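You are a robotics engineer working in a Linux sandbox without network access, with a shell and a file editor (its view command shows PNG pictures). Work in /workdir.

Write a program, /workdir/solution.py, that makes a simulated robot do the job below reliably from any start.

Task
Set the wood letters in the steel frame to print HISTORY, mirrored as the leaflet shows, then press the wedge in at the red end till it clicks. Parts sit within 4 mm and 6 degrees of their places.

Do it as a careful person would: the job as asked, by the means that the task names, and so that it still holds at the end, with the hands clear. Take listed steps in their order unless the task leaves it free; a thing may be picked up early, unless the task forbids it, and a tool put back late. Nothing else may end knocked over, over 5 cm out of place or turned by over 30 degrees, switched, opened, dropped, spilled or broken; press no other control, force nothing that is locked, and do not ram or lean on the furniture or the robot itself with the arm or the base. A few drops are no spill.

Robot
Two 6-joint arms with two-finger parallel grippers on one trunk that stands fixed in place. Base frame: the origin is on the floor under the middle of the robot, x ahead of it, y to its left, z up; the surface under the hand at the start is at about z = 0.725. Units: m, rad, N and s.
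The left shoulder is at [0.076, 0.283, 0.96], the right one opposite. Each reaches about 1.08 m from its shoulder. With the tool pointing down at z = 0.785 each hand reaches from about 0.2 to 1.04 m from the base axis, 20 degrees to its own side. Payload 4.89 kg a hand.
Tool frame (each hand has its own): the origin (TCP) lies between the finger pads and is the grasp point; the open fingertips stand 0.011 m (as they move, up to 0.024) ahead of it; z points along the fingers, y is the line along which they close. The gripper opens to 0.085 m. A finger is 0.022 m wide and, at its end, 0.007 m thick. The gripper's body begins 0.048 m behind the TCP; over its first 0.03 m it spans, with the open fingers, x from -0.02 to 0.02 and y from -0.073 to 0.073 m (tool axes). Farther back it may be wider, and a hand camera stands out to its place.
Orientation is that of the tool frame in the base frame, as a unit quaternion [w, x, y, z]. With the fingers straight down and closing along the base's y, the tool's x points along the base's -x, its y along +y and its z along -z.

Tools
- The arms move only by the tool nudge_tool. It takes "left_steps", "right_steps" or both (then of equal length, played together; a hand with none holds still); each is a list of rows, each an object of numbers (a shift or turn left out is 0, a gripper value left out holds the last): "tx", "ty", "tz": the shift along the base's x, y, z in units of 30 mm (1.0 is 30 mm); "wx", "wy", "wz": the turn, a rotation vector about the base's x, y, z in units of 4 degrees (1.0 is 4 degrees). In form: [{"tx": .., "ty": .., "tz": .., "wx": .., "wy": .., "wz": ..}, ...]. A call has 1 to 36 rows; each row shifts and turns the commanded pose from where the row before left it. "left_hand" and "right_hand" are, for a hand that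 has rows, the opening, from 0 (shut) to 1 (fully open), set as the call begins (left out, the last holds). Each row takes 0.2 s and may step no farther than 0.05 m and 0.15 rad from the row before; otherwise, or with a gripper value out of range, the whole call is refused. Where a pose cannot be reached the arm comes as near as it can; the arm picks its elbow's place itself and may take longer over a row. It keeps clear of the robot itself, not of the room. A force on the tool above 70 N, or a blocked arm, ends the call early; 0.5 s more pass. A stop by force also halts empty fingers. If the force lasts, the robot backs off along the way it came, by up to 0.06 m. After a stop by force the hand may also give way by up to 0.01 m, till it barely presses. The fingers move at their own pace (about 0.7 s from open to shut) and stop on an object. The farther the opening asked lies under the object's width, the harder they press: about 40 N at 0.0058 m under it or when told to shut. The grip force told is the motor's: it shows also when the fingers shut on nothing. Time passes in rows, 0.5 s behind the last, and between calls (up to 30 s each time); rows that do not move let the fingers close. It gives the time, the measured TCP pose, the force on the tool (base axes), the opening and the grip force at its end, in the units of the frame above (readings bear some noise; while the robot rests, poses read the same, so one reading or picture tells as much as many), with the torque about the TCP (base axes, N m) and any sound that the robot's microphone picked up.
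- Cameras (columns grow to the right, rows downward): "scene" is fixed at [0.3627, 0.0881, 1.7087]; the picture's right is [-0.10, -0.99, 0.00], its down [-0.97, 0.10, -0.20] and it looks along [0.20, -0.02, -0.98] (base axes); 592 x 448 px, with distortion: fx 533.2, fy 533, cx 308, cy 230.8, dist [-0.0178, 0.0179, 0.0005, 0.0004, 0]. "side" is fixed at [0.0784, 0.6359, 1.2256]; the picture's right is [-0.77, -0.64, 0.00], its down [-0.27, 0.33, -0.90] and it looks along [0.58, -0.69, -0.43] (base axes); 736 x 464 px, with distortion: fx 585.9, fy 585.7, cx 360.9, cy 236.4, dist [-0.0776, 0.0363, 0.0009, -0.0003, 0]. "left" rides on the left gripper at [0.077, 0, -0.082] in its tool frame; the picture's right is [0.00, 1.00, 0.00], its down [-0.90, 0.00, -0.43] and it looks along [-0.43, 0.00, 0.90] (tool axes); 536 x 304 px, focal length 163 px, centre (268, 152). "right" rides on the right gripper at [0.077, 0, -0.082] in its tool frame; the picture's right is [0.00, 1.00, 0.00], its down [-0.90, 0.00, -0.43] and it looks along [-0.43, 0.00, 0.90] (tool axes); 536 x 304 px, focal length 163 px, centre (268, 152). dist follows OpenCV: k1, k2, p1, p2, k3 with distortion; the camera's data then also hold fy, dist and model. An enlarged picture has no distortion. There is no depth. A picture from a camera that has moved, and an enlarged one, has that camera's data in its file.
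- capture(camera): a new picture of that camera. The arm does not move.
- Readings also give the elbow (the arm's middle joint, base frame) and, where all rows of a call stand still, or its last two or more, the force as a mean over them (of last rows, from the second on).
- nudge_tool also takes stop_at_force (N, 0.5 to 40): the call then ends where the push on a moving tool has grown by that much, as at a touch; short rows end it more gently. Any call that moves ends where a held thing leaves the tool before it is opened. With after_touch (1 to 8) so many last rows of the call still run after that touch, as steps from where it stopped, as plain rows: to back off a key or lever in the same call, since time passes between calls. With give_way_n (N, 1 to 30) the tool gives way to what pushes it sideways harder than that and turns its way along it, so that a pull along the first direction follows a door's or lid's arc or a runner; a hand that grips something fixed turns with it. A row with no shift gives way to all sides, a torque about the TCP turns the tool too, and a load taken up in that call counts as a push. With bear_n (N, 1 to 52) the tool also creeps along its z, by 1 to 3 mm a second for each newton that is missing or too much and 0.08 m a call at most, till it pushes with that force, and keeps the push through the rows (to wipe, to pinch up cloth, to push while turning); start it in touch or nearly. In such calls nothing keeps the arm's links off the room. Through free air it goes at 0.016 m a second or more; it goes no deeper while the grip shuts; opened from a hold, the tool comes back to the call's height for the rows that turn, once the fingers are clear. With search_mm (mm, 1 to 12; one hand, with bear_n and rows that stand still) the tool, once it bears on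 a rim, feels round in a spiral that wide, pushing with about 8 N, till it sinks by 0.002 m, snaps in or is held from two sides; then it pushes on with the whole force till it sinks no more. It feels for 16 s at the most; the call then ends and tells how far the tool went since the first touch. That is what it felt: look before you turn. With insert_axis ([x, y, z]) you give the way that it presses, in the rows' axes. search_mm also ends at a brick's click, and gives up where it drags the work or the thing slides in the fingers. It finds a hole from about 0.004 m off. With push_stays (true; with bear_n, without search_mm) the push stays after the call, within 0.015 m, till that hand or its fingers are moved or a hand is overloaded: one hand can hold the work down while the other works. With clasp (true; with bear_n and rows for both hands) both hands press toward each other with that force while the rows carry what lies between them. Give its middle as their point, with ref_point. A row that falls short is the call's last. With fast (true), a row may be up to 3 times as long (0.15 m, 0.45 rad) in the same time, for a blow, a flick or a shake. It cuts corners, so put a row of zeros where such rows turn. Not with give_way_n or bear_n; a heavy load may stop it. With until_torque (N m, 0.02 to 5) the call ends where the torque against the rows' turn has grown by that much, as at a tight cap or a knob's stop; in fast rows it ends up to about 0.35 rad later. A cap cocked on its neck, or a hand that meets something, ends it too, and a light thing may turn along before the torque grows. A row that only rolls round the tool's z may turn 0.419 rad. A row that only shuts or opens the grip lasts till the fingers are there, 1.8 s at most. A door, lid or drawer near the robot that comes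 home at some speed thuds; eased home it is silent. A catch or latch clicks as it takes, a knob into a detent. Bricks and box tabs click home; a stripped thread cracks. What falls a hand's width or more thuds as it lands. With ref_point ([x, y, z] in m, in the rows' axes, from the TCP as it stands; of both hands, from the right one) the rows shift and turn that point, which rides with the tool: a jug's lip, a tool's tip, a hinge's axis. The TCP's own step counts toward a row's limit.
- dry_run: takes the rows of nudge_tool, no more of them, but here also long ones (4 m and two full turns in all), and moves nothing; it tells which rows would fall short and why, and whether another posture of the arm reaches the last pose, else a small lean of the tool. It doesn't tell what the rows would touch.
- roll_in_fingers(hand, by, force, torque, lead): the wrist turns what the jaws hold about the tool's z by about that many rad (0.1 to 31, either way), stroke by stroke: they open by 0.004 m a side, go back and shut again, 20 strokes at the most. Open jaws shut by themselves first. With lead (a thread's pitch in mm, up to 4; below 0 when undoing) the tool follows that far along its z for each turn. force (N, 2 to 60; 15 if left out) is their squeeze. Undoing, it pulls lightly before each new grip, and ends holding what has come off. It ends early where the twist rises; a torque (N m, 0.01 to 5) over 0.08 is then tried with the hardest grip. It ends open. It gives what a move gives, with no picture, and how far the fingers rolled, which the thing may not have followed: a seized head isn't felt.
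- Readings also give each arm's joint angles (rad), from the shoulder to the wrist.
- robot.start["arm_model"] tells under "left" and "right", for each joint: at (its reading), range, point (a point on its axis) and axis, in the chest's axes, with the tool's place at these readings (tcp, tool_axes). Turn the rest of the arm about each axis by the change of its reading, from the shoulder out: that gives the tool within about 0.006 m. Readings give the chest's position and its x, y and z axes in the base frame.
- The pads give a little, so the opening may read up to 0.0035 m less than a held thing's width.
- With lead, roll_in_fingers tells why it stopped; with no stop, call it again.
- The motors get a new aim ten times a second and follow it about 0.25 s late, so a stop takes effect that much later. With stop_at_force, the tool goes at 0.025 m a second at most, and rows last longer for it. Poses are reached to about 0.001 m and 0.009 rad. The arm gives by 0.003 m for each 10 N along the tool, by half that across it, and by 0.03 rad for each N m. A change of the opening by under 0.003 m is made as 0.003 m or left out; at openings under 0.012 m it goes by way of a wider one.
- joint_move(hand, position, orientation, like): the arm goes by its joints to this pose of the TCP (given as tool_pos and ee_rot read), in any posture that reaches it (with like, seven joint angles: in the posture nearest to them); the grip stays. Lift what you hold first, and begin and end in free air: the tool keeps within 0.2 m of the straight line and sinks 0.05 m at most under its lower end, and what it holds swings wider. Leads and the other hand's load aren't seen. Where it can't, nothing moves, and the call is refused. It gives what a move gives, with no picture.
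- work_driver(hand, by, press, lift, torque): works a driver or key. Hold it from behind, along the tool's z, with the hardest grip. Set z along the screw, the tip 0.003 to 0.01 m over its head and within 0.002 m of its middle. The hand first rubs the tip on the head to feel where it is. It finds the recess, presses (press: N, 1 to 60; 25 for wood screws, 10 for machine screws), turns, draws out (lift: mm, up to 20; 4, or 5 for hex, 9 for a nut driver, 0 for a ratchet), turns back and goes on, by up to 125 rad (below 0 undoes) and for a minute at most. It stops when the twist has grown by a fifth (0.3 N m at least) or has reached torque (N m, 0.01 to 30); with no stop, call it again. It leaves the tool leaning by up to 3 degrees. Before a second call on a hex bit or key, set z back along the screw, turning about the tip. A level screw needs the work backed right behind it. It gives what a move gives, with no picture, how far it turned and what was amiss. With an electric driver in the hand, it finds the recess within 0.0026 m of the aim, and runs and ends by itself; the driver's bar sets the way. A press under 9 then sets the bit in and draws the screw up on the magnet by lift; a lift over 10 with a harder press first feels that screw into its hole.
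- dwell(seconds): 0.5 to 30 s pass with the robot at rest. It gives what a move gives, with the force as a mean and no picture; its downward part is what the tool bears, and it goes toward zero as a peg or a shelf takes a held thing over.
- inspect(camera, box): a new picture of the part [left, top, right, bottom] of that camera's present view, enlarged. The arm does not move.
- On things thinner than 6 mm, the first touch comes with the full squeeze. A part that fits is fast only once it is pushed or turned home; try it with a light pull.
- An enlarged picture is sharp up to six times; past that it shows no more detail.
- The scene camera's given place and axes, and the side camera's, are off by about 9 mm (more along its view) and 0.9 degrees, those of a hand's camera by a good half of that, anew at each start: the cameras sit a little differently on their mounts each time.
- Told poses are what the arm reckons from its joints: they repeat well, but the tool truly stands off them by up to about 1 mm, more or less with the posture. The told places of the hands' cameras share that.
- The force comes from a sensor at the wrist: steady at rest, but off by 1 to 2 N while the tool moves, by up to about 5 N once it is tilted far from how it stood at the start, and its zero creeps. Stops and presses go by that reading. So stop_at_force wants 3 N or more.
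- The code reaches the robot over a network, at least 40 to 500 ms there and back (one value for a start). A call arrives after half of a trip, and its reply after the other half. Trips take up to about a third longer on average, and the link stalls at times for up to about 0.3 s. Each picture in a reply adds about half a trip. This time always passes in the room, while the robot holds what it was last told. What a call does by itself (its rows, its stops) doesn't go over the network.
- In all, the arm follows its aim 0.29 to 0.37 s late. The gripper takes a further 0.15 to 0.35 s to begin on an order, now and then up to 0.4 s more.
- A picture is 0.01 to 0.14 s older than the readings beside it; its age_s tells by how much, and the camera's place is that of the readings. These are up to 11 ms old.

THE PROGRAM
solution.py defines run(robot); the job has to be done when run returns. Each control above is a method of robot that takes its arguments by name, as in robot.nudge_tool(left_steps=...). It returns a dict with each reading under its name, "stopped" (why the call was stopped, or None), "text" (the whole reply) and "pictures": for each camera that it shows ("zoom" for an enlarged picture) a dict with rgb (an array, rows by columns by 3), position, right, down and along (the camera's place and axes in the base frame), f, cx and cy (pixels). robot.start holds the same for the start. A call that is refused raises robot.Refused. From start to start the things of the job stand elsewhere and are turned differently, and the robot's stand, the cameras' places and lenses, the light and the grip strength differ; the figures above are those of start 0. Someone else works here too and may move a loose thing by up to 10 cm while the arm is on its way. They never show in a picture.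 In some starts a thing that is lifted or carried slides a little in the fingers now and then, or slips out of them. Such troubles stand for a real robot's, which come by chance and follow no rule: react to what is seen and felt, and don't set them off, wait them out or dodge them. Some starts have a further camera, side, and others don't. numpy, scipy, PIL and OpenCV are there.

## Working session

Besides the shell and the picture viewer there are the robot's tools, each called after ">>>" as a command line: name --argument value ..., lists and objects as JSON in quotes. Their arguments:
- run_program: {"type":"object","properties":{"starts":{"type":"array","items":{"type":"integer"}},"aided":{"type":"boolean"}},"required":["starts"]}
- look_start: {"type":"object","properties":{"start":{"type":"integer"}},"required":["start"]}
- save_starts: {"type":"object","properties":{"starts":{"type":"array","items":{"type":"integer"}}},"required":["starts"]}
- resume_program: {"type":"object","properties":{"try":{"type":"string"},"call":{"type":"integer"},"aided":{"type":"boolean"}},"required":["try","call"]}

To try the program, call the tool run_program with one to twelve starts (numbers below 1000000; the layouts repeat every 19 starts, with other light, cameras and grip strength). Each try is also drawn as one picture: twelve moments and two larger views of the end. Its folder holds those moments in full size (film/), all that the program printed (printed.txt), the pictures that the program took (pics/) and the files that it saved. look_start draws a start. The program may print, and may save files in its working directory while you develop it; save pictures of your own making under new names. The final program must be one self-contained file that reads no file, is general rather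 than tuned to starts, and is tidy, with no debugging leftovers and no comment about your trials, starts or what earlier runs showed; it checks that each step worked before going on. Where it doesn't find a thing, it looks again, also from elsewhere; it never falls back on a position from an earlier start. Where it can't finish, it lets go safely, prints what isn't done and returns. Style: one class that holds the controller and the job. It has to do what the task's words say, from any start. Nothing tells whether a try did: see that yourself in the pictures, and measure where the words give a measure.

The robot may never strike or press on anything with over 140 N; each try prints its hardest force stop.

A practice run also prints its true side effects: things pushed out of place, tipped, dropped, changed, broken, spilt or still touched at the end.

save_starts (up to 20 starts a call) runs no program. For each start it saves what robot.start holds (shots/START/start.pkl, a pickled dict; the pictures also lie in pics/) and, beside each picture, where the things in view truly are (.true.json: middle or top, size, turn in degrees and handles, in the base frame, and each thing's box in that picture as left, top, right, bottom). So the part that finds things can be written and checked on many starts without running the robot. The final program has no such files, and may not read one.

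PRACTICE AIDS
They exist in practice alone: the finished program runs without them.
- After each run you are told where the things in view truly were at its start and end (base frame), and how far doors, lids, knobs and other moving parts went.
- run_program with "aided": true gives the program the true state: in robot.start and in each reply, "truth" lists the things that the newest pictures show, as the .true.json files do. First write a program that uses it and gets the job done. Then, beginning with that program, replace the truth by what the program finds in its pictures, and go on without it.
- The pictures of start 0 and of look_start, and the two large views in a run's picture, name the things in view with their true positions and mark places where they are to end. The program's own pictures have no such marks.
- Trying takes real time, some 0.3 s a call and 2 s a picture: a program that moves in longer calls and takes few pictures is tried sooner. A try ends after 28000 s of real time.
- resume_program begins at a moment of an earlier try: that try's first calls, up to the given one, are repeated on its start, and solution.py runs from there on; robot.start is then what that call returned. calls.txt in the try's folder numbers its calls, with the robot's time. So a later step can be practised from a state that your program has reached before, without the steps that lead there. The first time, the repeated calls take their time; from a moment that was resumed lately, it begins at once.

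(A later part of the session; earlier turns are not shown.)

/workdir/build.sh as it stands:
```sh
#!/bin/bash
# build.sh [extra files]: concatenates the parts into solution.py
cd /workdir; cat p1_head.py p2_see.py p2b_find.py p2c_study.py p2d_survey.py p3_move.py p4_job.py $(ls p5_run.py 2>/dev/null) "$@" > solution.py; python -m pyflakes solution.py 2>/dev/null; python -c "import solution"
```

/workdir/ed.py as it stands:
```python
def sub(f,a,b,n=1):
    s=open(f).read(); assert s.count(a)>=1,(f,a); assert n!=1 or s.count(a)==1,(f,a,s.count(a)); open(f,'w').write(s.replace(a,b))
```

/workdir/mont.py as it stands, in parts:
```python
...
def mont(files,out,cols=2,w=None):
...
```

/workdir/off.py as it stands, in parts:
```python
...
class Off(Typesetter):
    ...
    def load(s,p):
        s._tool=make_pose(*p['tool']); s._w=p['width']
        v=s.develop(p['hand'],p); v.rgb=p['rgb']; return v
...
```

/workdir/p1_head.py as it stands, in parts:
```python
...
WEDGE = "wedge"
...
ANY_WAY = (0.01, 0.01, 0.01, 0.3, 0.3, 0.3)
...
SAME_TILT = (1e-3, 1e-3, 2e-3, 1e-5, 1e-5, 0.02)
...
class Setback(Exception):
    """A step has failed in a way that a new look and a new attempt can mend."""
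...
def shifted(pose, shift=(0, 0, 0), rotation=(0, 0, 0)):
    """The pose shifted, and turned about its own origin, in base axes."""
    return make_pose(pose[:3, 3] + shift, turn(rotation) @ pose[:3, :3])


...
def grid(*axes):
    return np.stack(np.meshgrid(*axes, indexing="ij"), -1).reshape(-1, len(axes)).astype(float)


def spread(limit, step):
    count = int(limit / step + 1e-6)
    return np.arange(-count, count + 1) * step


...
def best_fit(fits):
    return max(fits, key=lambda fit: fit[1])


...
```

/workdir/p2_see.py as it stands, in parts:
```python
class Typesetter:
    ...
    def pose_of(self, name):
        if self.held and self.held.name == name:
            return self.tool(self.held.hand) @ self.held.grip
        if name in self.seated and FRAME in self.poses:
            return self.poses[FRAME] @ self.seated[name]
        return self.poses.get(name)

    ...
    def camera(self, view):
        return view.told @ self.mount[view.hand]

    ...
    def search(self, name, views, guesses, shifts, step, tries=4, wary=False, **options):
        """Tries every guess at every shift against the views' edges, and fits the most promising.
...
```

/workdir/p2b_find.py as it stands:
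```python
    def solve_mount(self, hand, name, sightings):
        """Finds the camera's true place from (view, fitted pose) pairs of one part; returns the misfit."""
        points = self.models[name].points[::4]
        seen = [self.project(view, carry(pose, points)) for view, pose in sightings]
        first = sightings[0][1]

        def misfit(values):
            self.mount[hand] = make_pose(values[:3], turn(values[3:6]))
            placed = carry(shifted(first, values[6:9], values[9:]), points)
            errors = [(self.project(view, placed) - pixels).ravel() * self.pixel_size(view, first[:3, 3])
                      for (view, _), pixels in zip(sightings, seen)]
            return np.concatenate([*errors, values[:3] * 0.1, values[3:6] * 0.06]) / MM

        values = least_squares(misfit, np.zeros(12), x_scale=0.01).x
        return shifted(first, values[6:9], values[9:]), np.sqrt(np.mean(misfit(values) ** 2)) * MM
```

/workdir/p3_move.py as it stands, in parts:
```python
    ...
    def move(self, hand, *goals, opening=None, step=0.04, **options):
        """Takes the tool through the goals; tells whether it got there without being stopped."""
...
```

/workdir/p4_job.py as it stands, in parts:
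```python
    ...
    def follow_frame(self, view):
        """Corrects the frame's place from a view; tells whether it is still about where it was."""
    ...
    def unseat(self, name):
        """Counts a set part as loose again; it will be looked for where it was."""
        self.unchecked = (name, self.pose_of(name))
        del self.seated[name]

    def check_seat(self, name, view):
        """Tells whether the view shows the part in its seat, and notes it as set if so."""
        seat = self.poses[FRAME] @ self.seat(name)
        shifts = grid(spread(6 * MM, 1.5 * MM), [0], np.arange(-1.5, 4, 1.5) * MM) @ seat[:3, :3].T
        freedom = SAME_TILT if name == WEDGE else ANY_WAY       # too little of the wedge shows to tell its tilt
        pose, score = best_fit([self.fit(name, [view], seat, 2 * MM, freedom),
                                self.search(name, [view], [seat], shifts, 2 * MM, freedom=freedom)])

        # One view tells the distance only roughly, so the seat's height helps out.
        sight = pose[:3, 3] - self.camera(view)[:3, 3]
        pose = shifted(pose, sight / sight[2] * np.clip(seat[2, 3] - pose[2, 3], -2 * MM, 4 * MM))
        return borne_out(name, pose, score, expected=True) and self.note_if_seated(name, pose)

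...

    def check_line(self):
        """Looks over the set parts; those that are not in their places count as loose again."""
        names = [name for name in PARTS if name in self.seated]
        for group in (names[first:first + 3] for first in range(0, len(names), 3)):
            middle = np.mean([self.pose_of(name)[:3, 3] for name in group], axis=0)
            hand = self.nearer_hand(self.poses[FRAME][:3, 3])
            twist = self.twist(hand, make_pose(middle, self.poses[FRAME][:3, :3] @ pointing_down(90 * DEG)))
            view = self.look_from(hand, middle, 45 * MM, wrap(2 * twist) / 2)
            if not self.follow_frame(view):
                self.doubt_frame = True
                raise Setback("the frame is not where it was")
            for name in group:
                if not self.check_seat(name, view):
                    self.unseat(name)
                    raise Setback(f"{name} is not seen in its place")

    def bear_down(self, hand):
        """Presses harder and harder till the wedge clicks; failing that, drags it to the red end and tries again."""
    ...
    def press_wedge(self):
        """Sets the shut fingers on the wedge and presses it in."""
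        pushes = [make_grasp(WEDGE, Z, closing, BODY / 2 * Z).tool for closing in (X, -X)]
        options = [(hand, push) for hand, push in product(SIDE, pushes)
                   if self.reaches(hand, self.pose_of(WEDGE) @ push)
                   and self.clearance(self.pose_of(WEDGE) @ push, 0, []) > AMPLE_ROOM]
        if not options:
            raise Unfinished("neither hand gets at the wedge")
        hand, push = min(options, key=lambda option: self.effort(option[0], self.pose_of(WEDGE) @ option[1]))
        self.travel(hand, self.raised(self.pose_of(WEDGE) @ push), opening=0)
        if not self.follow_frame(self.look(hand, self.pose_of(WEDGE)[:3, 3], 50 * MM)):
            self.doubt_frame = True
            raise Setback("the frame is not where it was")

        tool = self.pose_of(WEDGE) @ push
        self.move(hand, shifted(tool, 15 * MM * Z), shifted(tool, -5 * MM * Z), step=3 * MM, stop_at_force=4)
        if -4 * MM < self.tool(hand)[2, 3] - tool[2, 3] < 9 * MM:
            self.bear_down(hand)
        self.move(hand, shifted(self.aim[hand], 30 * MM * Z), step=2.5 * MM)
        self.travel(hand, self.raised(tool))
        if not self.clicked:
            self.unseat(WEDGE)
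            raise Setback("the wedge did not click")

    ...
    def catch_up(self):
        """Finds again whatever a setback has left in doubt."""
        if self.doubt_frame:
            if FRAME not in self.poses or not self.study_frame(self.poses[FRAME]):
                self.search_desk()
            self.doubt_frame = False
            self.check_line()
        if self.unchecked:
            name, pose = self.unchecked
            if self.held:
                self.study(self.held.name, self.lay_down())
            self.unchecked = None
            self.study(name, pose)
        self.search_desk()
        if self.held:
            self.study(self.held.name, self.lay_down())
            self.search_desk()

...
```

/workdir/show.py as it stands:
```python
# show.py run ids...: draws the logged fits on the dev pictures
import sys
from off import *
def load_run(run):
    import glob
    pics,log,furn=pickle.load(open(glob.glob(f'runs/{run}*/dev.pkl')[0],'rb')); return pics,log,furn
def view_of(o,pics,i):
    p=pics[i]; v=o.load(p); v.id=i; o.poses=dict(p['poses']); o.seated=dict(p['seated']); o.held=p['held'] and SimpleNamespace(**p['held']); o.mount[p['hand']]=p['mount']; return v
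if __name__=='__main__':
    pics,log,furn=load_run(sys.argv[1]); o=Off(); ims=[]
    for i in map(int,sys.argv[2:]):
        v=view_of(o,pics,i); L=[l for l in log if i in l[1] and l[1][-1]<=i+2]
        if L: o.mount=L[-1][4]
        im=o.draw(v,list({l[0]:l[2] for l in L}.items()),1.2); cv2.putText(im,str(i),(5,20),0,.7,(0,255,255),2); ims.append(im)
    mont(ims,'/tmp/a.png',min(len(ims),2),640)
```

```bash
cd /workdir && python - <<'EOF'
from ed import sub
f='p4_job.py'
sub(f,'''            self.bear_down(hand)
        self.move(''','''            self.bear_down(hand)
            self.move(hand, *[self.aim[hand]] * 8, bear_n=3)    # eases the push off
        self.move(''')
EOF
./build.sh dev.py
awk '/seat Y False/{c=1} c' runs/029_start113/log.txt | grep -v -E "^ +(fit|search\(.*\)) [HISTORY] " | cut -c1-170 | head -70
```

```text
    seat Y False [-2.7  0.5 -4.5] [ 2.5  7.1 -0.5]
Trying again: the frame or the letters in it are not where they were.
  #265 t=599 r x11 {} -> [515.5, 49.2, 815.1] F[-0.5, -0.3, -0.5] w40.1 
  #267 t=604 r x19 {} -> [515.2, 49.1, 815.0] F[-0.3, 0.1, -1.1] w40.1 
    search(0.8s) frame v[87, 88] 0.60 [514.3  48.5 730.1] yaw 2.1 up [-0.01  -0.004  1.   ]
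  #269 t=610 r x19 {} -> [581.7, 50.8, 824.2] F[-0.8, 0.2, -0.7] w40.1 
    fit frame v[89] 0.44 [514.3  48.4 730.1] yaw 2.2 up [-0.01  -0.004  1.   ]
    seat H True [1.2 0.3 0.3] [ 1.4 -0.6 -0. ]
    seat I True [-1.1 -2.5  3.8] [-3.4  1.   0.5]
    seat S True [ 0.6 -0.5  0.3] [-0.7 -1.5  0.6]
  #271 t=611 r x2 {} -> [503.9, 47.6, 824.9] F[-0.2, -0.2, -0.8] w40.1 
    fit frame v[90] 0.50 [514.3  48.4 730.1] yaw 2.1 up [-0.01  -0.004  1.   ]
    seat T True [ 0.9  1.8 -2.8] [ 2.7 -0.5  0.5]
    seat O True [-0.5 -1.   1.9] [-1.6 -0.9 -0.4]
    seat R True [-0.2  0.7 -0.6] [ 0.2 -1.  -0.3]
  #273 t=613 r x2 {} -> [441.7, 45.8, 825.4] F[0.3, -0.5, -0.6] w40.1 
    fit frame v[91] 0.62 [514.8  48.2 730.1] yaw 2.1 up [-0.01  -0.004  1.   ]
    seat Y True [-2.  -0.2  1.9] [ 1.2 -0.3 -1.3]
  #275 t=616 r x12 {} -> [529.3, -29.9, 1010.2] F[-1.6, 0.0, -0.4] w40.1 
  #277 t=620 r x9 {} -> [417.7, 147.0, 785.1] F[-0.8, 0.5, -0.2] w40.1 
  #278 t=623 r x15 {'stop_at_force': 4} -> [418.0, 147.0, 760.5] F[-0.5, 0.2, 0.1] w40.1 stopped in row 13 (right hand): the force on the tool changed by as much as was a
  #279 t=624 r x1 {'right_hand': 0.612} -> [418.0, 147.0, 760.5] F[-0.5, 0.2, -0.8] w51.6 
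  #280 t=626 r x4 {} -> [417.6, 146.6, 814.7] F[-0.5, 0.3, -1.3] w51.6 
IDENTIFY ['wedge'] [420. 150. 737.]
  #281 t=630 r x17 {} -> [400.0, -480.4, 950.8] F[-0.4, -0.4, -1.4] w51.6 
  #282 t=634 l x14 {'left_hand': 1.0} -> [418.0, 149.9, 817.9] F[0.6, 0.2, -0.4] w85.2 
  #284 t=638 l x15 {'left_hand': 1.0} -> [418.3, 150.3, 818.4] F[0.2, 0.4, -0.6] w85.2 
  #286 t=642 l x15 {'left_hand': 1.0} -> [418.4, 150.1, 818.4] F[0.4, 0.4, -0.7] w85.2 
    search(1.9s) wedge v[93, 94, 95] 0.75 [420.3 150.  736.2] yaw -119.7 up [-0.002  0.009  1.   ]
    search(3.5s) wedge v[93, 94, 95] 0.54 [420.2 150.  741.9] yaw 60.5 up [ 0.006 -0.009 -1.   ]
  #288 t=650 l x7 {'left_hand': 1.0} -> [581.6, 50.8, 825.0] F[-0.1, 0.7, -0.6] w85.2 
    fit frame v[96] 0.33 [514.8  47.6 730.1] yaw 2.2 up [-0.01  -0.004  1.   ]
Trying again: the frame is not where it was.
  #290 t=651 l x2 {'left_hand': 1.0} -> [513.6, 48.6, 815.7] F[0.9, 0.0, -0.9] w85.2 
  #292 t=656 l x19 {'left_hand': 1.0} -> [513.7, 48.5, 815.6] F[0.0, 0.5, -0.4] w85.2 
    search(0.8s) frame v[97, 98] 0.66 [515.2  48.7 731.7] yaw 2.2 up [-0.004 -0.     1.   ]
  #294 t=662 l x19 {'left_hand': 1.0} -> [582.7, 52.6, 825.3] F[-0.1, 0.4, -0.5] w85.2 
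    fit frame v[99] 0.45 [515.2  48.2 731.7] yaw 2.2 up [-0.004 -0.     1.   ]
    seat H True [0.6 0.3 0.6] [0.2 0.1 0. ]
    seat I True [-0.2  1.   0.9] [0.8 0.2 0. ]
    seat S True [-0.3 -0.4 -0.4] [0.9 0.9 0.4]
  #296 t=663 l x2 {'left_hand': 1.0} -> [505.3, 48.3, 825.3] F[0.1, 0.5, -0.8] w85.2 
    fit frame v[100] 0.70 [515.2  48.6 731.7] yaw 2.1 up [-0.004 -0.     1.   ]
    seat T True [ 0.5 -0.4 -0.2] [ 0.3  0.5 -0.1]
    seat O True [-0.1  1.2  1. ] [ 1.2 -0.2  0.3]
    seat R True [-0.2  0.3 -0.5] [ 0.2 -0.2  0.3]
  #298 t=665 l x2 {'left_hand': 1.0} -> [442.1, 46.5, 826.0] F[0.6, 0.2, -0.8] w85.2 
    fit frame v[101] 0.71 [515.7  48.8 731.7] yaw 2.2 up [-0.004 -0.     1.   ]
    seat Y True [-1.7  0.7  0.2] [ 0.9  0.1 -1.2]
  #300 t=667 l x4 {'left_hand': 1.0} -> [583.3, 51.7, 825.6] F[0.2, 0.4, -0.7] w85.2 
    fit frame v[102] 0.47 [515.7  48.2 731.7] yaw 2.1 up [-0.004 -0.     1.   ]
    seat H True [-0.   0.2  0.6] [ 0.1 -0.1 -0.1]
    seat I True [-0.4  0.9  0.7] [ 0.7  0.6 -0. ]
    seat S True [-0.2 -0.2 -0. ] [1.  0.8 0.5]
  #302 t=669 l x2 {'left_hand': 1.0} -> [505.5, 48.3, 825.7] F[0.5, 0.8, -0.6] w85.2 
    fit frame v[103] 0.66 [515.7  48.5 731.7] yaw 2.1 up [-0.004 -0.     1.   ]
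    seat T True [ 0.5 -0.7 -0.6] [ 0.   0.6 -0.2]
    seat O True [-0.1  1.3  1.2] [ 1.4 -0.3  0.4]
    seat R True [-0.2  0.4 -0.2] [ 0.1 -0.3  0.3]
  #304 t=670 l x2 {'left_hand': 1.0} -> [443.2, 45.6, 826.5] F[0.8, 0.7, -0.9] w85.2 
    fit frame v[104] 0.67 [515.6  48.8 731.7] yaw 2.2 up [-0.004 -0.     1.   ]
    seat Y True [-0.9  0.8  0.5] [ 1.  -0.2 -1.2]
PICK wedge left merit 4.3 opening 54 width 40 
  #306 t=675 l x19 {'left_hand': 0.635} -> [420.4, 152.5, 814.5] F[0.0, 0.4, -0.7] w54.5 
    fit wedge v[105] 0.83 [420.3 150.5 735. ] yaw -120.1 up [0.016 0.006 1.   ]
    fit wedge v[93, 94, 95, 105] 0.76 [420.2 149.9 736.2] yaw -119.8 up [0.006 0.007 1.   ]
  #308 t=679 l x12 {'stop_at_force': 8} -> [421.0, 152.9, 760.3] F[0.5, 0.1, -0.5] w54.5 
  #309 t=681 l x1 {'left_hand': 0.0} -> [420.9, 152.9, 760.4] F[0.3, 0.2, -0.7] w40.1 
  #310 t=683 l x4 {} -> [421.0, 152.7, 815.0] F[0.2, -0.2, -1.2] w40.1 
  #311 t=685 l x29 {} -> [418.8, 124.7, 815.1] F[0.3, 0.7, -0.7] w0.0 stopped in row 8 (left hand): the held thing left the tool; the commanded pose is now the 
```

```bash
cd /workdir && cat > m4.py <<'EOF'
import sys,glob,copy
from show import *
from multiprocessing import Pool
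def work(run):
    pics,log,furn=pickle.load(open(run+'/dev.pkl','rb')); o=Off(); out=[]
    txt=open(run+'/log.txt').read().split('\n')
    for k,l in enumerate(txt):
        m=re.match(r'\s+seat (\w+) (True|False)',l)
        if not m: continue
        name=m[1]; i=int(re.search(r'v\[(\d+)\]',txt[k-1])[1])
        v=view_of(o,pics,i)
        if not o.held or name not in o.seated: continue
        fr=[x for x in log if x[0]==FRAME and x[1]==[i] and x[3]>0.33]
        if fr: o.poses[FRAME]=fr[0][2]
        seat=o.poses[FRAME]@o.seat(name); was=o.pose_of(name)
        shifts = grid(spread(6 * MM, 1.5 * MM), [0], np.arange(-1.5, 4, 1.5) * MM) @ seat[:3, :3].T
        row=[]
        for freedom in (ANY_WAY,SAME_TILT):
            pose,score=best_fit([o.fit(name,[v],seat,2*MM,freedom),o.search(name,[v],[seat],shifts,2*MM,freedom=freedom)])
            z=pose[2,3]-seat[2,3]; sight = pose[:3, 3] - o.camera(v)[:3, 3]
            pose = shifted(pose, sight / sight[2] * np.clip(seat[2, 3] - pose[2, 3], -2 * MM, 4 * MM))
            f=(np.linalg.inv(was)@pose)[:3,3]*1000
            row+=[score,f[0],f[1],z*1000]
        out.append(row)
    return out
if __name__=='__main__':
    runs=sorted(sum([glob.glob(f'runs/{k}_start*') for k in sys.argv[1:]],[]))
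    with Pool(2) as P: a=np.array(sum(P.map(work,runs),[]))
    np.set_printoptions(precision=2,suppress=True,linewidth=150)
    print(len(a),'cols: score along across z | same tilt'); print(a.mean(0)); print(a.std(0)); print(a.min(0)); print(a.max(0))
EOF
python m4.py 027 028 029
```

```text
94 cols: score along across z | same tilt
[ 0.76  0.   -0.08 -1.9   0.75  0.14 -0.07 -1.51]
[0.05 0.67 0.48 1.28 0.05 0.6  0.36 0.93]
[ 0.6  -2.33 -1.49 -4.92  0.6  -1.27 -0.96 -4.12]
[0.85 1.31 0.8  3.77 0.85 1.93 0.6  1.65]
```

```bash
cd /workdir && python - <<'EOF'
from ed import sub
f='p4_job.py'
sub(f,'''        freedom = SAME_TILT if name == WEDGE else ANY_WAY       # too little of the wedge shows to tell its tilt
''','''        # Too little shows of the wedge, or of a letter behind the held part, to tell its tilt.
        freedom = SAME_TILT if name == WEDGE or self.held else ANY_WAY
''')
sub(f,'''    def check_line(self):
''','''    def check_line(self, frame_is_sure=False):
''')
sub(f,'''            if not self.follow_frame(view):
                self.doubt_frame = True
                raise Setback("the frame is not where it was")
            for name in group:
                if not self.check_seat(name, view):
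                    self.unseat(name)
                    raise Setback(f"{name} is not seen in its place")
''','''            in_place = self.follow_frame(view) or frame_is_sure
            stray = next((name for name in group if not self.check_seat(name, view)), None)
            if stray and in_place:
                self.unseat(stray)
                raise Setback(f"{stray} is not seen in its place")
            if stray:
                self.doubt_frame = True
                raise Setback("the frame is not where it was")
''')
sub(f,'''            self.doubt_frame = False
            self.check_line()
''','''            self.doubt_frame = False
            self.check_line(frame_is_sure=True)
''')
EOF
./build.sh dev.py fault.py; grep -n "def check_seat" -A36 p4_job.py | head -60; cat fault2.py fault3.py
```

```text
237:    def check_seat(self, name, view):
238-        """Tells whether the view shows the part in its seat, and notes it as set if so."""
239-        seat = self.poses[FRAME] @ self.seat(name)
240-        shifts = grid(spread(6 * MM, 1.5 * MM), [0], np.arange(-1.5, 4, 1.5) * MM) @ seat[:3, :3].T
241-        # Too little shows of the wedge, or of a letter behind the held part, to tell its tilt.
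242-        freedom = SAME_TILT if name == WEDGE or self.held else ANY_WAY
243-        pose, score = best_fit([self.fit(name, [view], seat, 2 * MM, freedom),
244-                                self.search(name, [view], [seat], shifts, 2 * MM, freedom=freedom)])
245-
246-        # One view tells the distance only roughly, so the seat's height helps out.
247-        sight = pose[:3, 3] - self.camera(view)[:3, 3]
248-        pose = shifted(pose, sight / sight[2] * np.clip(seat[2, 3] - pose[2, 3], -2 * MM, 4 * MM))
249-        return borne_out(name, pose, score, expected=True) and self.note_if_seated(name, pose)
250-
251-    def set_part(self, name, plan):
252-        self.pick(name, plan)
253-        left_at = self.insert()
254-        if left_at is None:
255-            self.study(name, self.lay_down())
256-            self.doubt_frame = True
257-            raise Setback(f"{name} did not go into the slot")
258-        view = self.look(plan.hand, left_at[:3, 3], 55 * MM)
259-        if not self.check_seat(name, view):
260-            self.unchecked, self.doubt_frame = (name, left_at), True
261-            raise Setback(f"{name} is not seen in its place")
262-
263-    def check_line(self, frame_is_sure=False):
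264-        """Looks over the set parts; those that are not in their places count as loose again."""
265-        names = [name for name in PARTS if name in self.seated]
266-        for group in (names[first:first + 3] for first in range(0, len(names), 3)):
267-            middle = np.mean([self.pose_of(name)[:3, 3] for name in group], axis=0)
268-            hand = self.nearer_hand(self.poses[FRAME][:3, 3])
269-            twist = self.twist(hand, make_pose(middle, self.poses[FRAME][:3, :3] @ pointing_down(90 * DEG)))
270-            view = self.look_from(hand, middle, 45 * MM, wrap(2 * twist) / 2)
271-            in_place = self.follow_frame(view) or frame_is_sure
272-            stray = next((name for name in group if not self.check_seat(name, view)), None)
273-            if stray and in_place:

import zlib
class Faulty(Dev):
    def __init__(s,r):
        super().__init__(r); s.rng=np.random.default_rng(zlib.crc32(np.asarray(r.start['pictures']['left']['rgb']).tobytes()))
        s.plan={n:k for n,k in zip(s.rng.permutation(PARTS)[:3],('before','after','after'))}; s.plan['press']='x'; print('SUM',s.plan); s.depth2=0
    def jolt(s,tag):
        a=s.rng.uniform(0,6.28); d=s.rng.choice([.006,.015,.03,.06]); w=s.rng.uniform(-1,1)*d*4
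        print('SUM JOLT',tag,np.round(d*np.cos(a),3),np.round(d*np.sin(a),3),round(w/DEG))
        s.poses[FRAME]=shifted(s.poses[FRAME],(d*np.cos(a),d*np.sin(a),0),w*Z)
    def insert(s):
        n=s.held.name; k=s.plan.pop(n,None)
        if k=='before': s.jolt(n+k)
        s.pending=k=='after'
        return super().insert()
    pending=False
    def seat(s,name,gap=0.0):
        return super().seat(name,gap)
    def follow_frame(s,view):
        r=super().follow_frame(view)
        if s.pending and s.held.name=='H': s.pending=False; s.jolt('H after')
        return r
    def check_seat(s,name,view):
        r=super().check_seat(name,view)
        if s.pending and s.held: s.pending=False; s.jolt(s.held.name+' after')
        return r
    def press_wedge(s):
        if s.plan.pop('press',None): s.jolt('press')
        return super().press_wedge()
Dev=Faulty

class Faulty(Dev):
    bad=None; done=False
    def set_part(s,name,plan):
        if name==s.bad: s.bad=None
        super().set_part(name,plan)
        if name=='T' and not s.done: s.done=True; s.bad='I'; s.doubt_frame=True; print('SUM pretend I is off')
    def note_if_seated(s,name,pose):
        return name!=s.bad and super().note_if_seated(name,pose)
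Dev=Faulty
```

>>> run_program --starts '[52,54,57]' --aided true

```text
start 52: the program ran to its end; ended at 495 s after 252 calls; force stops 0; side effects: none; picture: runs/033_start52/film.png
truly, at the start (base frame, m): steel type frame middle [0.602, -0.05, 0.738], turned -90.0 degrees; wood letter h middle [0.57, 0.13, 0.743], turned -84.0 degrees; wood letter i middle [0.548, -0.206, 0.743], turned 88.0 degrees; wood letter s middle [0.65, -0.3, 0.743], turned -95.0 degrees; wood letter t middle [0.717, 0.037, 0.737], turned -176.0 degrees; wood letter o middle [0.684, 0.212, 0.743], turned 43.0 degrees; wood letter r middle [0.579, 0.205, 0.743], turned 57.0 degrees; wood letter y middle [0.652, -0.232, 0.743], turned 180.0 degrees; red locking wedge middle [0.579, -0.266, 0.741], turned 28.0 degrees; wood type board middle [0.61, -0.05, 0.728], turned -90.0 degrees; in tray middle [0.62, -0.512, 0.747], turned -90.0 degrees; pocket diary middle [0.743, 0.312, 0.733], turned -109.0 degrees; wood type leaflet middle [0.873, -0.128, 0.858], turned -93.0 degrees; stack of papers middle [0.915, -0.486, 0.973], turned -90.0 degrees; black folder middle [0.917, -0.484, 0.96], turned -90.0 degrees; stack of papers middle [0.915, -0.486, 0.947], turned -91.0 degrees
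truly, at the end (base frame, m): steel type frame middle [0.602, -0.05, 0.738], turned -90.0 degrees; wood letter h middle [0.602, -0.149, 0.747], turned -90.0 degrees; wood letter i middle [0.602, -0.124, 0.747], turned -90.0 degrees; wood letter s middle [0.602, -0.103, 0.747], turned 90.0 degrees; wood letter t middle [0.602, -0.078, 0.747], turned -90.0 degrees; wood letter o middle [0.602, -0.048, 0.747], turned -90.0 degrees; wood letter r middle [0.603, -0.016, 0.747], turned -90.0 degrees; wood letter y middle [0.602, 0.013, 0.747], turned -90.0 degrees; red locking wedge middle [0.602, 0.039, 0.745], turned -89.0 degrees; computer mouse middle [0.465, 0.695, 0.746], turned -40.0 degrees; mouse mat middle [0.45, 0.685, 0.726], turned -58.0 degrees; in tray middle [0.62, -0.512, 0.747], turned -90.0 degrees; pocket diary middle [0.743, 0.312, 0.733], turned -109.0 degrees
truly, parts that move: disc player play key slides from 0 (shut) to 2 (open) mm: -0 at the start, -0 to -0 on the way, -0 at the end; disc player lid turns from 0 (shut) to 75 (open) degrees: -0 at the start, -0 to -0 on the way, -0 at the end
SUM DROP H [573.2 104.3 791. ] yaw 111.5 up [0.002 0.004 1.   ]
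Trying again: H slipped out of the fingers.
SUM DROP H [579.9  27.5 790.7] yaw -75.5 up [ 0.002 -0.006  1.   ]
Trying again: H slipped out of the fingers.
SUM DROP S [ 477.8 -244.4  763.7] yaw 89.1 up [-0.004 -0.002  1.   ]
Trying again: S slipped out of the fingers.
SUM DROP R [600.7 -14.7 777.5] yaw -90.2 up [-0.004 -0.003  1.   ]
Trying again: R slipped out of the fingers.
Trying again: Y slipped out of the fingers.
HISTORY is set and the wedge has clicked home.
SUM cpu 43

start 54: the program ran to its end; ended at 582 s after 303 calls; force stops 0; side effects: none; picture: runs/033_start54/film.png
truly, at the start (base frame, m): steel type frame middle [0.561, -0.031, 0.738], turned -162.0 degrees; wood letter h middle [0.52, 0.18, 0.743], turned -84.0 degrees; wood letter i middle [0.518, -0.18, 0.743], turned -90.0 degrees; wood letter s middle [0.6, -0.25, 0.743], turned -95.0 degrees; wood letter t middle [0.663, 0.097, 0.74], turned 65.0 degrees; wood letter o middle [0.626, 0.246, 0.743], turned -135.0 degrees; wood letter r middle [0.547, 0.243, 0.743], turned 61.0 degrees; wood letter y middle [0.602, -0.182, 0.743], turned -180.0 degrees; red locking wedge middle [0.531, -0.224, 0.741], turned 79.0 degrees; blue folder middle [0.865, -0.439, 0.986], turned -89.0 degrees; stack of papers middle [0.866, -0.436, 0.973], turned -90.0 degrees; black folder middle [0.867, -0.434, 0.96], turned -90.0 degrees; stack of papers middle [0.866, -0.436, 0.947], turned -91.0 degrees; black folder middle [0.865, -0.434, 0.933], turned -91.0 degrees; stack of papers middle [0.864, -0.437, 0.885], turned -90.0 degrees; stack of papers middle [0.866, -0.438, 0.875], turned -91.0 degrees
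truly, at the end (base frame, m): steel type frame middle [0.561, -0.032, 0.738], turned -163.0 degrees; wood letter h middle [0.466, -0.061, 0.747], turned -163.0 degrees; wood letter i middle [0.49, -0.053, 0.747], turned -163.0 degrees; wood letter s middle [0.51, -0.047, 0.747], turned -163.0 degrees; wood letter t middle [0.534, -0.04, 0.747], turned -163.0 degrees; wood letter o middle [0.562, -0.031, 0.747], turned 17.0 degrees; wood letter r middle [0.593, -0.021, 0.747], turned -163.0 degrees; wood letter y middle [0.621, -0.013, 0.747], turned -162.0 degrees; red locking wedge middle [0.646, -0.005, 0.745], turned 17.0 degrees; in tray middle [0.57, -0.462, 0.747], turned -90.0 degrees; computer mouse middle [0.415, 0.745, 0.746], turned -40.0 degrees; mouse mat middle [0.4, 0.735, 0.726], turned -58.0 degrees; pocket diary middle [0.702, 0.335, 0.733], turned -89.0 degrees
truly, parts that move: disc player play key slides from 0 (shut) to 2 (open) mm: -0 at the start, -0 to -0 on the way, -0 at the end; disc player lid turns from 0 (shut) to 75 (open) degrees: -0 at the start, -0 to -0 on the way, -0 at the end
SUM DROP I [493.4 -52.1 791.5] yaw -162.2 up [ 0.008 -0.003  1.   ]
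Trying again: I slipped out of the fingers.
SUM DROP I [493.5 -52.9 789.5] yaw -162.1 up [0.005 0.007 1.   ]
Trying again: I slipped out of the fingers.
SUM DROP I [ 520.7 -149.   733.7] yaw -150.1 up [ 0.001 -0.002  1.   ]
SUM DROP I [497.8 -68.5 790.7] yaw -160.4 up [0.007 0.005 1.   ]
Trying again: I slipped out of the fingers.
HISTORY is set and the wedge has clicked home.
SUM cpu 61

start 57: the program ran to its end; ended at 1083 s after 399 calls; force stops 0; side effects: none; picture: runs/033_start57/film.png
truly, at the start (base frame, m): steel type frame middle [0.602, 0.05, 0.738], turned -90.0 degrees; wood letter h middle [0.522, 0.195, 0.742], turned -160.0 degrees; wood letter i middle [0.568, -0.13, 0.743], turned -90.0 degrees; wood letter s middle [0.65, -0.2, 0.743], turned -95.0 degrees; wood letter t middle [0.72, 0.172, 0.737], turned 13.0 degrees; wood letter o middle [0.702, 0.34, 0.74], turned 90.0 degrees; wood letter r middle [0.568, 0.297, 0.743], turned 90.0 degrees; wood letter y middle [0.652, -0.132, 0.743], turned 180.0 degrees; red locking wedge middle [0.545, -0.178, 0.741], turned -36.0 degrees; pocket diary middle [0.787, 0.458, 0.733], turned -90.0 degrees; blue folder middle [0.915, -0.389, 0.986], turned -89.0 degrees; stack of papers middle [0.915, -0.386, 0.973], turned -90.0 degrees; black folder middle [0.917, -0.384, 0.96], turned -90.0 degrees; stack of papers middle [0.915, -0.386, 0.947], turned -91.0 degrees; wood type board middle [0.61, 0.05, 0.728], turned -90.0 degrees; black folder middle [0.915, -0.385, 0.933], turned -91.0 degrees
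truly, at the end (base frame, m): steel type frame middle [0.602, 0.05, 0.738], turned -90.0 degrees; wood letter h middle [0.602, -0.049, 0.747], turned 90.0 degrees; wood letter i middle [0.602, -0.024, 0.747], turned 90.0 degrees; wood letter s middle [0.602, -0.003, 0.747], turned 91.0 degrees; wood letter t middle [0.603, 0.023, 0.747], turned -90.0 degrees; wood letter o middle [0.602, 0.053, 0.747], turned -90.0 degrees; wood letter r middle [0.603, 0.085, 0.747], turned -90.0 degrees; wood letter y middle [0.602, 0.114, 0.747], turned -90.0 degrees; red locking wedge middle [0.602, 0.139, 0.745], turned -90.0 degrees; in tray middle [0.62, -0.412, 0.747], turned -90.0 degrees; mouse mat middle [0.45, 0.785, 0.726], turned -58.0 degrees; pocket diary middle [0.787, 0.458, 0.733], turned -90.0 degrees
truly, parts that move: disc player play key slides from 0 (shut) to 2 (open) mm: -0 at the start, -0 to -0 on the way, -0 at the end; disc player lid turns from 0 (shut) to 75 (open) degrees: -0 at the start, -0 to -0 on the way, -0 at the end; radio tuning dial turns from 0 (shut) to 280 (open) degrees: 35 at the start, 35 to 35 on the way, 35 at the end; radio volume dial turns from 0 (shut) to 240 (open) degrees: 0 at the start, 0 to 0 on the way, 0 at the end; radio power switch slides from 0 (shut) to 14 (open) mm: 0 at the start, 0 to 0 on the way, 0 at the end
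SUM DROP T [601.3  24.3 776. ] yaw -90.2 up [-0.007  0.003  1.   ]
Trying again: T slipped out of the fingers.
SUM DROP O [600.3  25.8 782.5] yaw -90.6 up [0.003 0.003 1.   ]
Trying again: O slipped out of the fingers.
SUM DROP O [ 439.9 -120.4  762.2] yaw -90.2 up [-0.005  0.002  1.   ]
Trying again: O slipped out of the fingers.
SUM DROP R [601.5  87.  775.8] yaw -90.5 up [-0.005  0.007  1.   ]
Trying again: R slipped out of the fingers.
HISTORY is set and the wedge has clicked home.
SUM cpu 538
```

```bash
cd /workdir; grep -E "^(PICK|Trying|SUM|IDENT|HIST)|accept|search\([0-9]{2}" runs/033_start57/log.txt | cut -c1-150 | sed -n 8,80p
```

```text
IDENTIFY ['T'] [661. -15. 741.]
    search(23.1s) T v[39, 40, 41] 0.25 [624.9  -9.2 774.2] yaw 90.0 up [ 0.016 -0.94  -0.342]
    search(23.9s) T v[39, 40, 41] 0.26 [6.271e+02 2.000e-01 7.770e+02] yaw -81.8 up [-0.554  0.805 -0.214]
IDENTIFY ['T'] [688. 511. 741.]
    search(24.3s) T v[42, 43, 44] 0.28 [726.7 498.  772.2] yaw -91.0 up [-0.951  0.002 -0.308]
    search(24.1s) T v[42, 43, 44] 0.24 [697.4 475.1 731.7] yaw -3.7 up [ 0.996 -0.005 -0.088]
IDENTIFY ['wedge'] [ 543. -178.  741.]
IDENTIFY ['T'] [665. -25. 741.]
    search(23.8s) T v[60, 61, 62] 0.27 [629.1 -20.6 764.7] yaw -1.3 up [-0.939  0.009 -0.343]
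    search(26.2s) T v[60, 61, 62] 0.23 [629.2  -4.9 753.4] yaw -98.7 up [-0.85   0.526  0.005]
IDENTIFY ['T'] [752. 452. 741.]
    search(25.8s) T v[63, 64, 65] 0.29 [726.  467.4 735.4] yaw 34.0 up [ 0.999 -0.027  0.04 ]
    search(27.6s) T v[63, 64, 65] 0.31 [720.9 452.8 747.6] yaw 83.9 up [-0.488 -0.855 -0.178]
IDENTIFY ['wedge'] [ 543. -178.  741.]
PICK H left merit 3.5 opening 54 width 40 
PICK I right merit 4.0 opening 54 width 40 
PICK S right merit 3.9 opening 54 width 40 
PICK T left merit 2.4 opening 54 width 40 
SUM DROP T [601.3  24.3 776. ] yaw -90.2 up [-0.007  0.003  1.   ]
Trying again: T slipped out of the fingers.
    accept T True truth [0.602, 0.025, 0.747] -90.0 0
PICK O left merit 3.9 opening 54 width 40 
SUM DROP O [600.3  25.8 782.5] yaw -90.6 up [0.003 0.003 1.   ]
Trying again: O slipped out of the fingers.
    accept O False truth [0.503, 0.031, 0.74] -109.0 168
IDENTIFY ['O'] [601.  27. 741.]
    accept O False truth [0.503, 0.031, 0.74] -109.0 168
IDENTIFY ['O'] [501.  31. 741.]
    accept O True truth [0.503, 0.031, 0.74] -109.0 168
PICK O left merit 2.4 opening 54 width 40 [440. -30. 748.] yaw -30.0 up [1. 0. 0.]
IDENTIFY ['O'] [439. -30. 741.]
    accept O True truth [0.439, -0.031, 0.742] -31.0 90
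PICK O left merit 2.7 opening 54 width 40 [ 440.  -120.   741.2] yaw -90.0 up [0. 0. 1.]
SUM DROP O [ 439.9 -120.4  762.2] yaw -90.2 up [-0.005  0.002  1.   ]
Trying again: O slipped out of the fingers.
    accept O False truth [0.442, -0.146, 0.737] 43.0 0
IDENTIFY ['O'] [ 440. -147.  741.]
    accept O True truth [0.442, -0.146, 0.737] 43.0 0
PICK O right merit 4.3 opening 54 width 40 
PICK R left merit 4.1 opening 54 width 40 
SUM DROP R [601.5  87.  775.8] yaw -90.5 up [-0.005  0.007  1.   ]
Trying again: R slipped out of the fingers.
    accept R True truth [0.602, 0.088, 0.747] -90.0 0
PICK Y right merit 3.9 opening 54 width 40 
PICK wedge right merit 4.1 opening 54 width 40 
HISTORY is set and the wedge has clicked home.
SUM cpu 538
```

```bash
cd /workdir; awk '/^PICK/{exit} 1' runs/033_start57/log.txt | grep -v -E "^ +#" | grep -E " T v|LEAF|TRAY|IDENT|mount|frame v" | cut -c1-150 | head -50; cat > m5.py <<'EOF'
import sys
from show import *
pics,log,furn=load_run(sys.argv[1])
ims=[]
for i in map(int,sys.argv[2:]):
    im=np.ascontiguousarray(pics[i]['rgb'][:,:,::-1]); im=cv2.resize(im,None,fx=1.6,fy=1.6,interpolation=cv2.INTER_CUBIC); cv2.putText(im,str(i),(5,20),0,.7,(0,255,255),2); ims.append(im)
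mont(ims,'/tmp/a.png',2,857)
EOF
python m5.py 033_start57 2 3
```

```text
LEAFLET [776.   0. 725.] yaw -2.0 up [0.891 0.    0.454]
TRAY [(array([ 522., -558.]), array([ 738., -294.]))]
    mount right [  1.3   0.1 -16. ] [ 0.49  0.54 -0.07] misfit 0.153
    mount left [-0.5  1.7 -0.6] [ 0.71 -0.01 -0.11] misfit 0.193
TRAY [(array([ 514., -558.]), array([ 736., -292.]))]
    search(0.6s) frame v[18, 19] 0.65 [601.5  42.1 729.2] yaw -90.2 up [-0.     0.003  1.   ]
    search(0.3s) T v[20] 0.81 [720.8 172.3 730.9] yaw 13.2 up [0.01  0.007 1.   ]
    search(0.4s) T v[24] 0.43 [591.2 148.7 756.8] yaw -90.4 up [ 0.037 -0.142  0.989]
IDENTIFY ['wedge'] [ 542. -179.  741.]
IDENTIFY ['T'] [782. 192. 741.]
    search(2.0s) T v[29, 30, 31] 0.16 [779.6 156.7 746. ] yaw 175.6 up [-0.155 -0.209  0.966]
    search(4.6s) T v[29, 30, 31] 0.28 [764.6 157.5 744.7] yaw 84.2 up [-0.988  0.156  0.007]
    search(5.4s) T v[29, 30, 31] 0.21 [783.9 156.  745.2] yaw -2.9 up [-0.289  0.107  0.951]
    search(15.1s) T v[29, 30, 31] 0.31 [775.8 156.6 757.1] yaw 51.4 up [-0.957 -0.222 -0.189]
    search(5.2s) T v[29, 30, 31] 0.20 [774.4 159.2 759.1] yaw 0.4 up [-0.751  0.081  0.655]
    search(13.3s) T v[29, 30, 31] 0.33 [776.2 155.8 756. ] yaw -83.5 up [-0.758  0.614 -0.221]
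IDENTIFY ['T'] [752. 449. 741.]
    search(2.1s) T v[32, 33, 34] 0.17 [779.7 444.6 742.1] yaw -90.1 up [-0.071  0.015  0.997]
    search(5.7s) T v[32, 33, 34] 0.30 [728.8 451.3 734.4] yaw -0.5 up [-0.025 -0.006 -1.   ]
    search(7.1s) T v[32, 33, 34] 0.18 [726.7 465.2 735.9] yaw -17.3 up [0.668 0.185 0.721]
    search(26.4s) T v[32, 33, 34] 0.30 [726.1 467.4 735.6] yaw 29.5 up [ 0.999 -0.02   0.035]
    search(9.1s) T v[32, 33, 34] 0.19 [724.4 449.9 731.1] yaw 176.2 up [-0.788 -0.048  0.613]
    search(29.1s) T v[32, 33, 34] 0.31 [721.  452.6 747.6] yaw 84.1 up [-0.474 -0.862 -0.179]
    search(0.3s) T v[37] 0.41 [590.6 148.4 756.7] yaw -90.5 up [ 0.023 -0.144  0.989]
    search(0.4s) T v[38] 0.35 [607.2 -66.4 731.2] yaw -88.8 up [-0.191  0.361  0.913]
IDENTIFY ['T'] [661. -15. 741.]
    search(2.6s) T v[39, 40, 41] 0.23 [630.  -19.9 767. ] yaw 179.8 up [0.02  0.006 1.   ]
    search(5.6s) T v[39, 40, 41] 0.28 [665.1  -4.5 739.4] yaw 180.0 up [ 0.111  0.103 -0.989]
    search(6.9s) T v[39, 40, 41] 0.24 [630.1  10.9 767. ] yaw -0.0 up [-0.021 -0.005  1.   ]
    search(23.1s) T v[39, 40, 41] 0.25 [624.9  -9.2 774.2] yaw 90.0 up [ 0.016 -0.94  -0.342]
    search(7.2s) T v[39, 40, 41] 0.23 [630.  -19.9 767.1] yaw 179.9 up [0.02  0.007 1.   ]
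    search(23.9s) T v[39, 40, 41] 0.26 [6.271e+02 2.000e-01 7.770e+02] yaw -81.8 up [-0.554  0.805 -0.214]
IDENTIFY ['T'] [688. 511. 741.]
    search(1.9s) T v[42, 43, 44] 0.15 [728.6 496.9 742.2] yaw 89.6 up [-0.141  0.     0.99 ]
    search(4.7s) T v[42, 43, 44] 0.24 [697.4 475.1 731.7] yaw -3.7 up [ 0.996 -0.005 -0.088]
    search(6.6s) T v[42, 43, 44] 0.14 [728.3 496.7 741.9] yaw 89.0 up [-0.15   0.027  0.988]
    search(24.3s) T v[42, 43, 44] 0.28 [726.7 498.  772.2] yaw -91.0 up [-0.951  0.002 -0.308]
    search(8.1s) T v[42, 43, 44] 0.19 [696.4 473.8 738.1] yaw 0.5 up [-0.784  0.005  0.621]
    search(24.1s) T v[42, 43, 44] 0.24 [697.4 475.1 731.7] yaw -3.7 up [ 0.996 -0.005 -0.088]
    search(0.6s) frame v[47, 48] 0.63 [601.8  42.2 729.2] yaw -90.3 up [-0.005  0.001  1.   ]
    search(0.3s) T v[49] 0.80 [720.6 171.9 731. ] yaw 13.3 up [0.01 0.01 1.  ]
    search(0.3s) T v[55] 0.35 [607.  -53.  735.9] yaw -87.0 up [-0.092  0.492  0.866]
IDENTIFY ['wedge'] [ 543. -178.  741.]
IDENTIFY ['T'] [665. -25. 741.]
    search(2.1s) T v[60, 61, 62] 0.24 [630.6 -22.  767.3] yaw 179.9 up [0.023 0.019 1.   ]
    search(5.3s) T v[60, 61, 62] 0.29 [627.8 -28.3 755.8] yaw 40.4 up [-1.    -0.005 -0.006]
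    search(7.0s) T v[60, 61, 62] 0.24 [630.6 -22.1 767.3] yaw 179.9 up [ 0.024 -0.004  1.   ]
    search(23.8s) T v[60, 61, 62] 0.27 [629.1 -20.6 764.7] yaw -1.3 up [-0.939  0.009 -0.343]
    search(7.4s) T v[60, 61, 62] 0.22 [632.1 -22.  767.5] yaw -179.1 up [-0.078  0.065  0.995]
    search(26.2s) T v[60, 61, 62] 0.23 [629.2  -4.9 753.4] yaw -98.7 up [-0.85   0.526  0.005]
```

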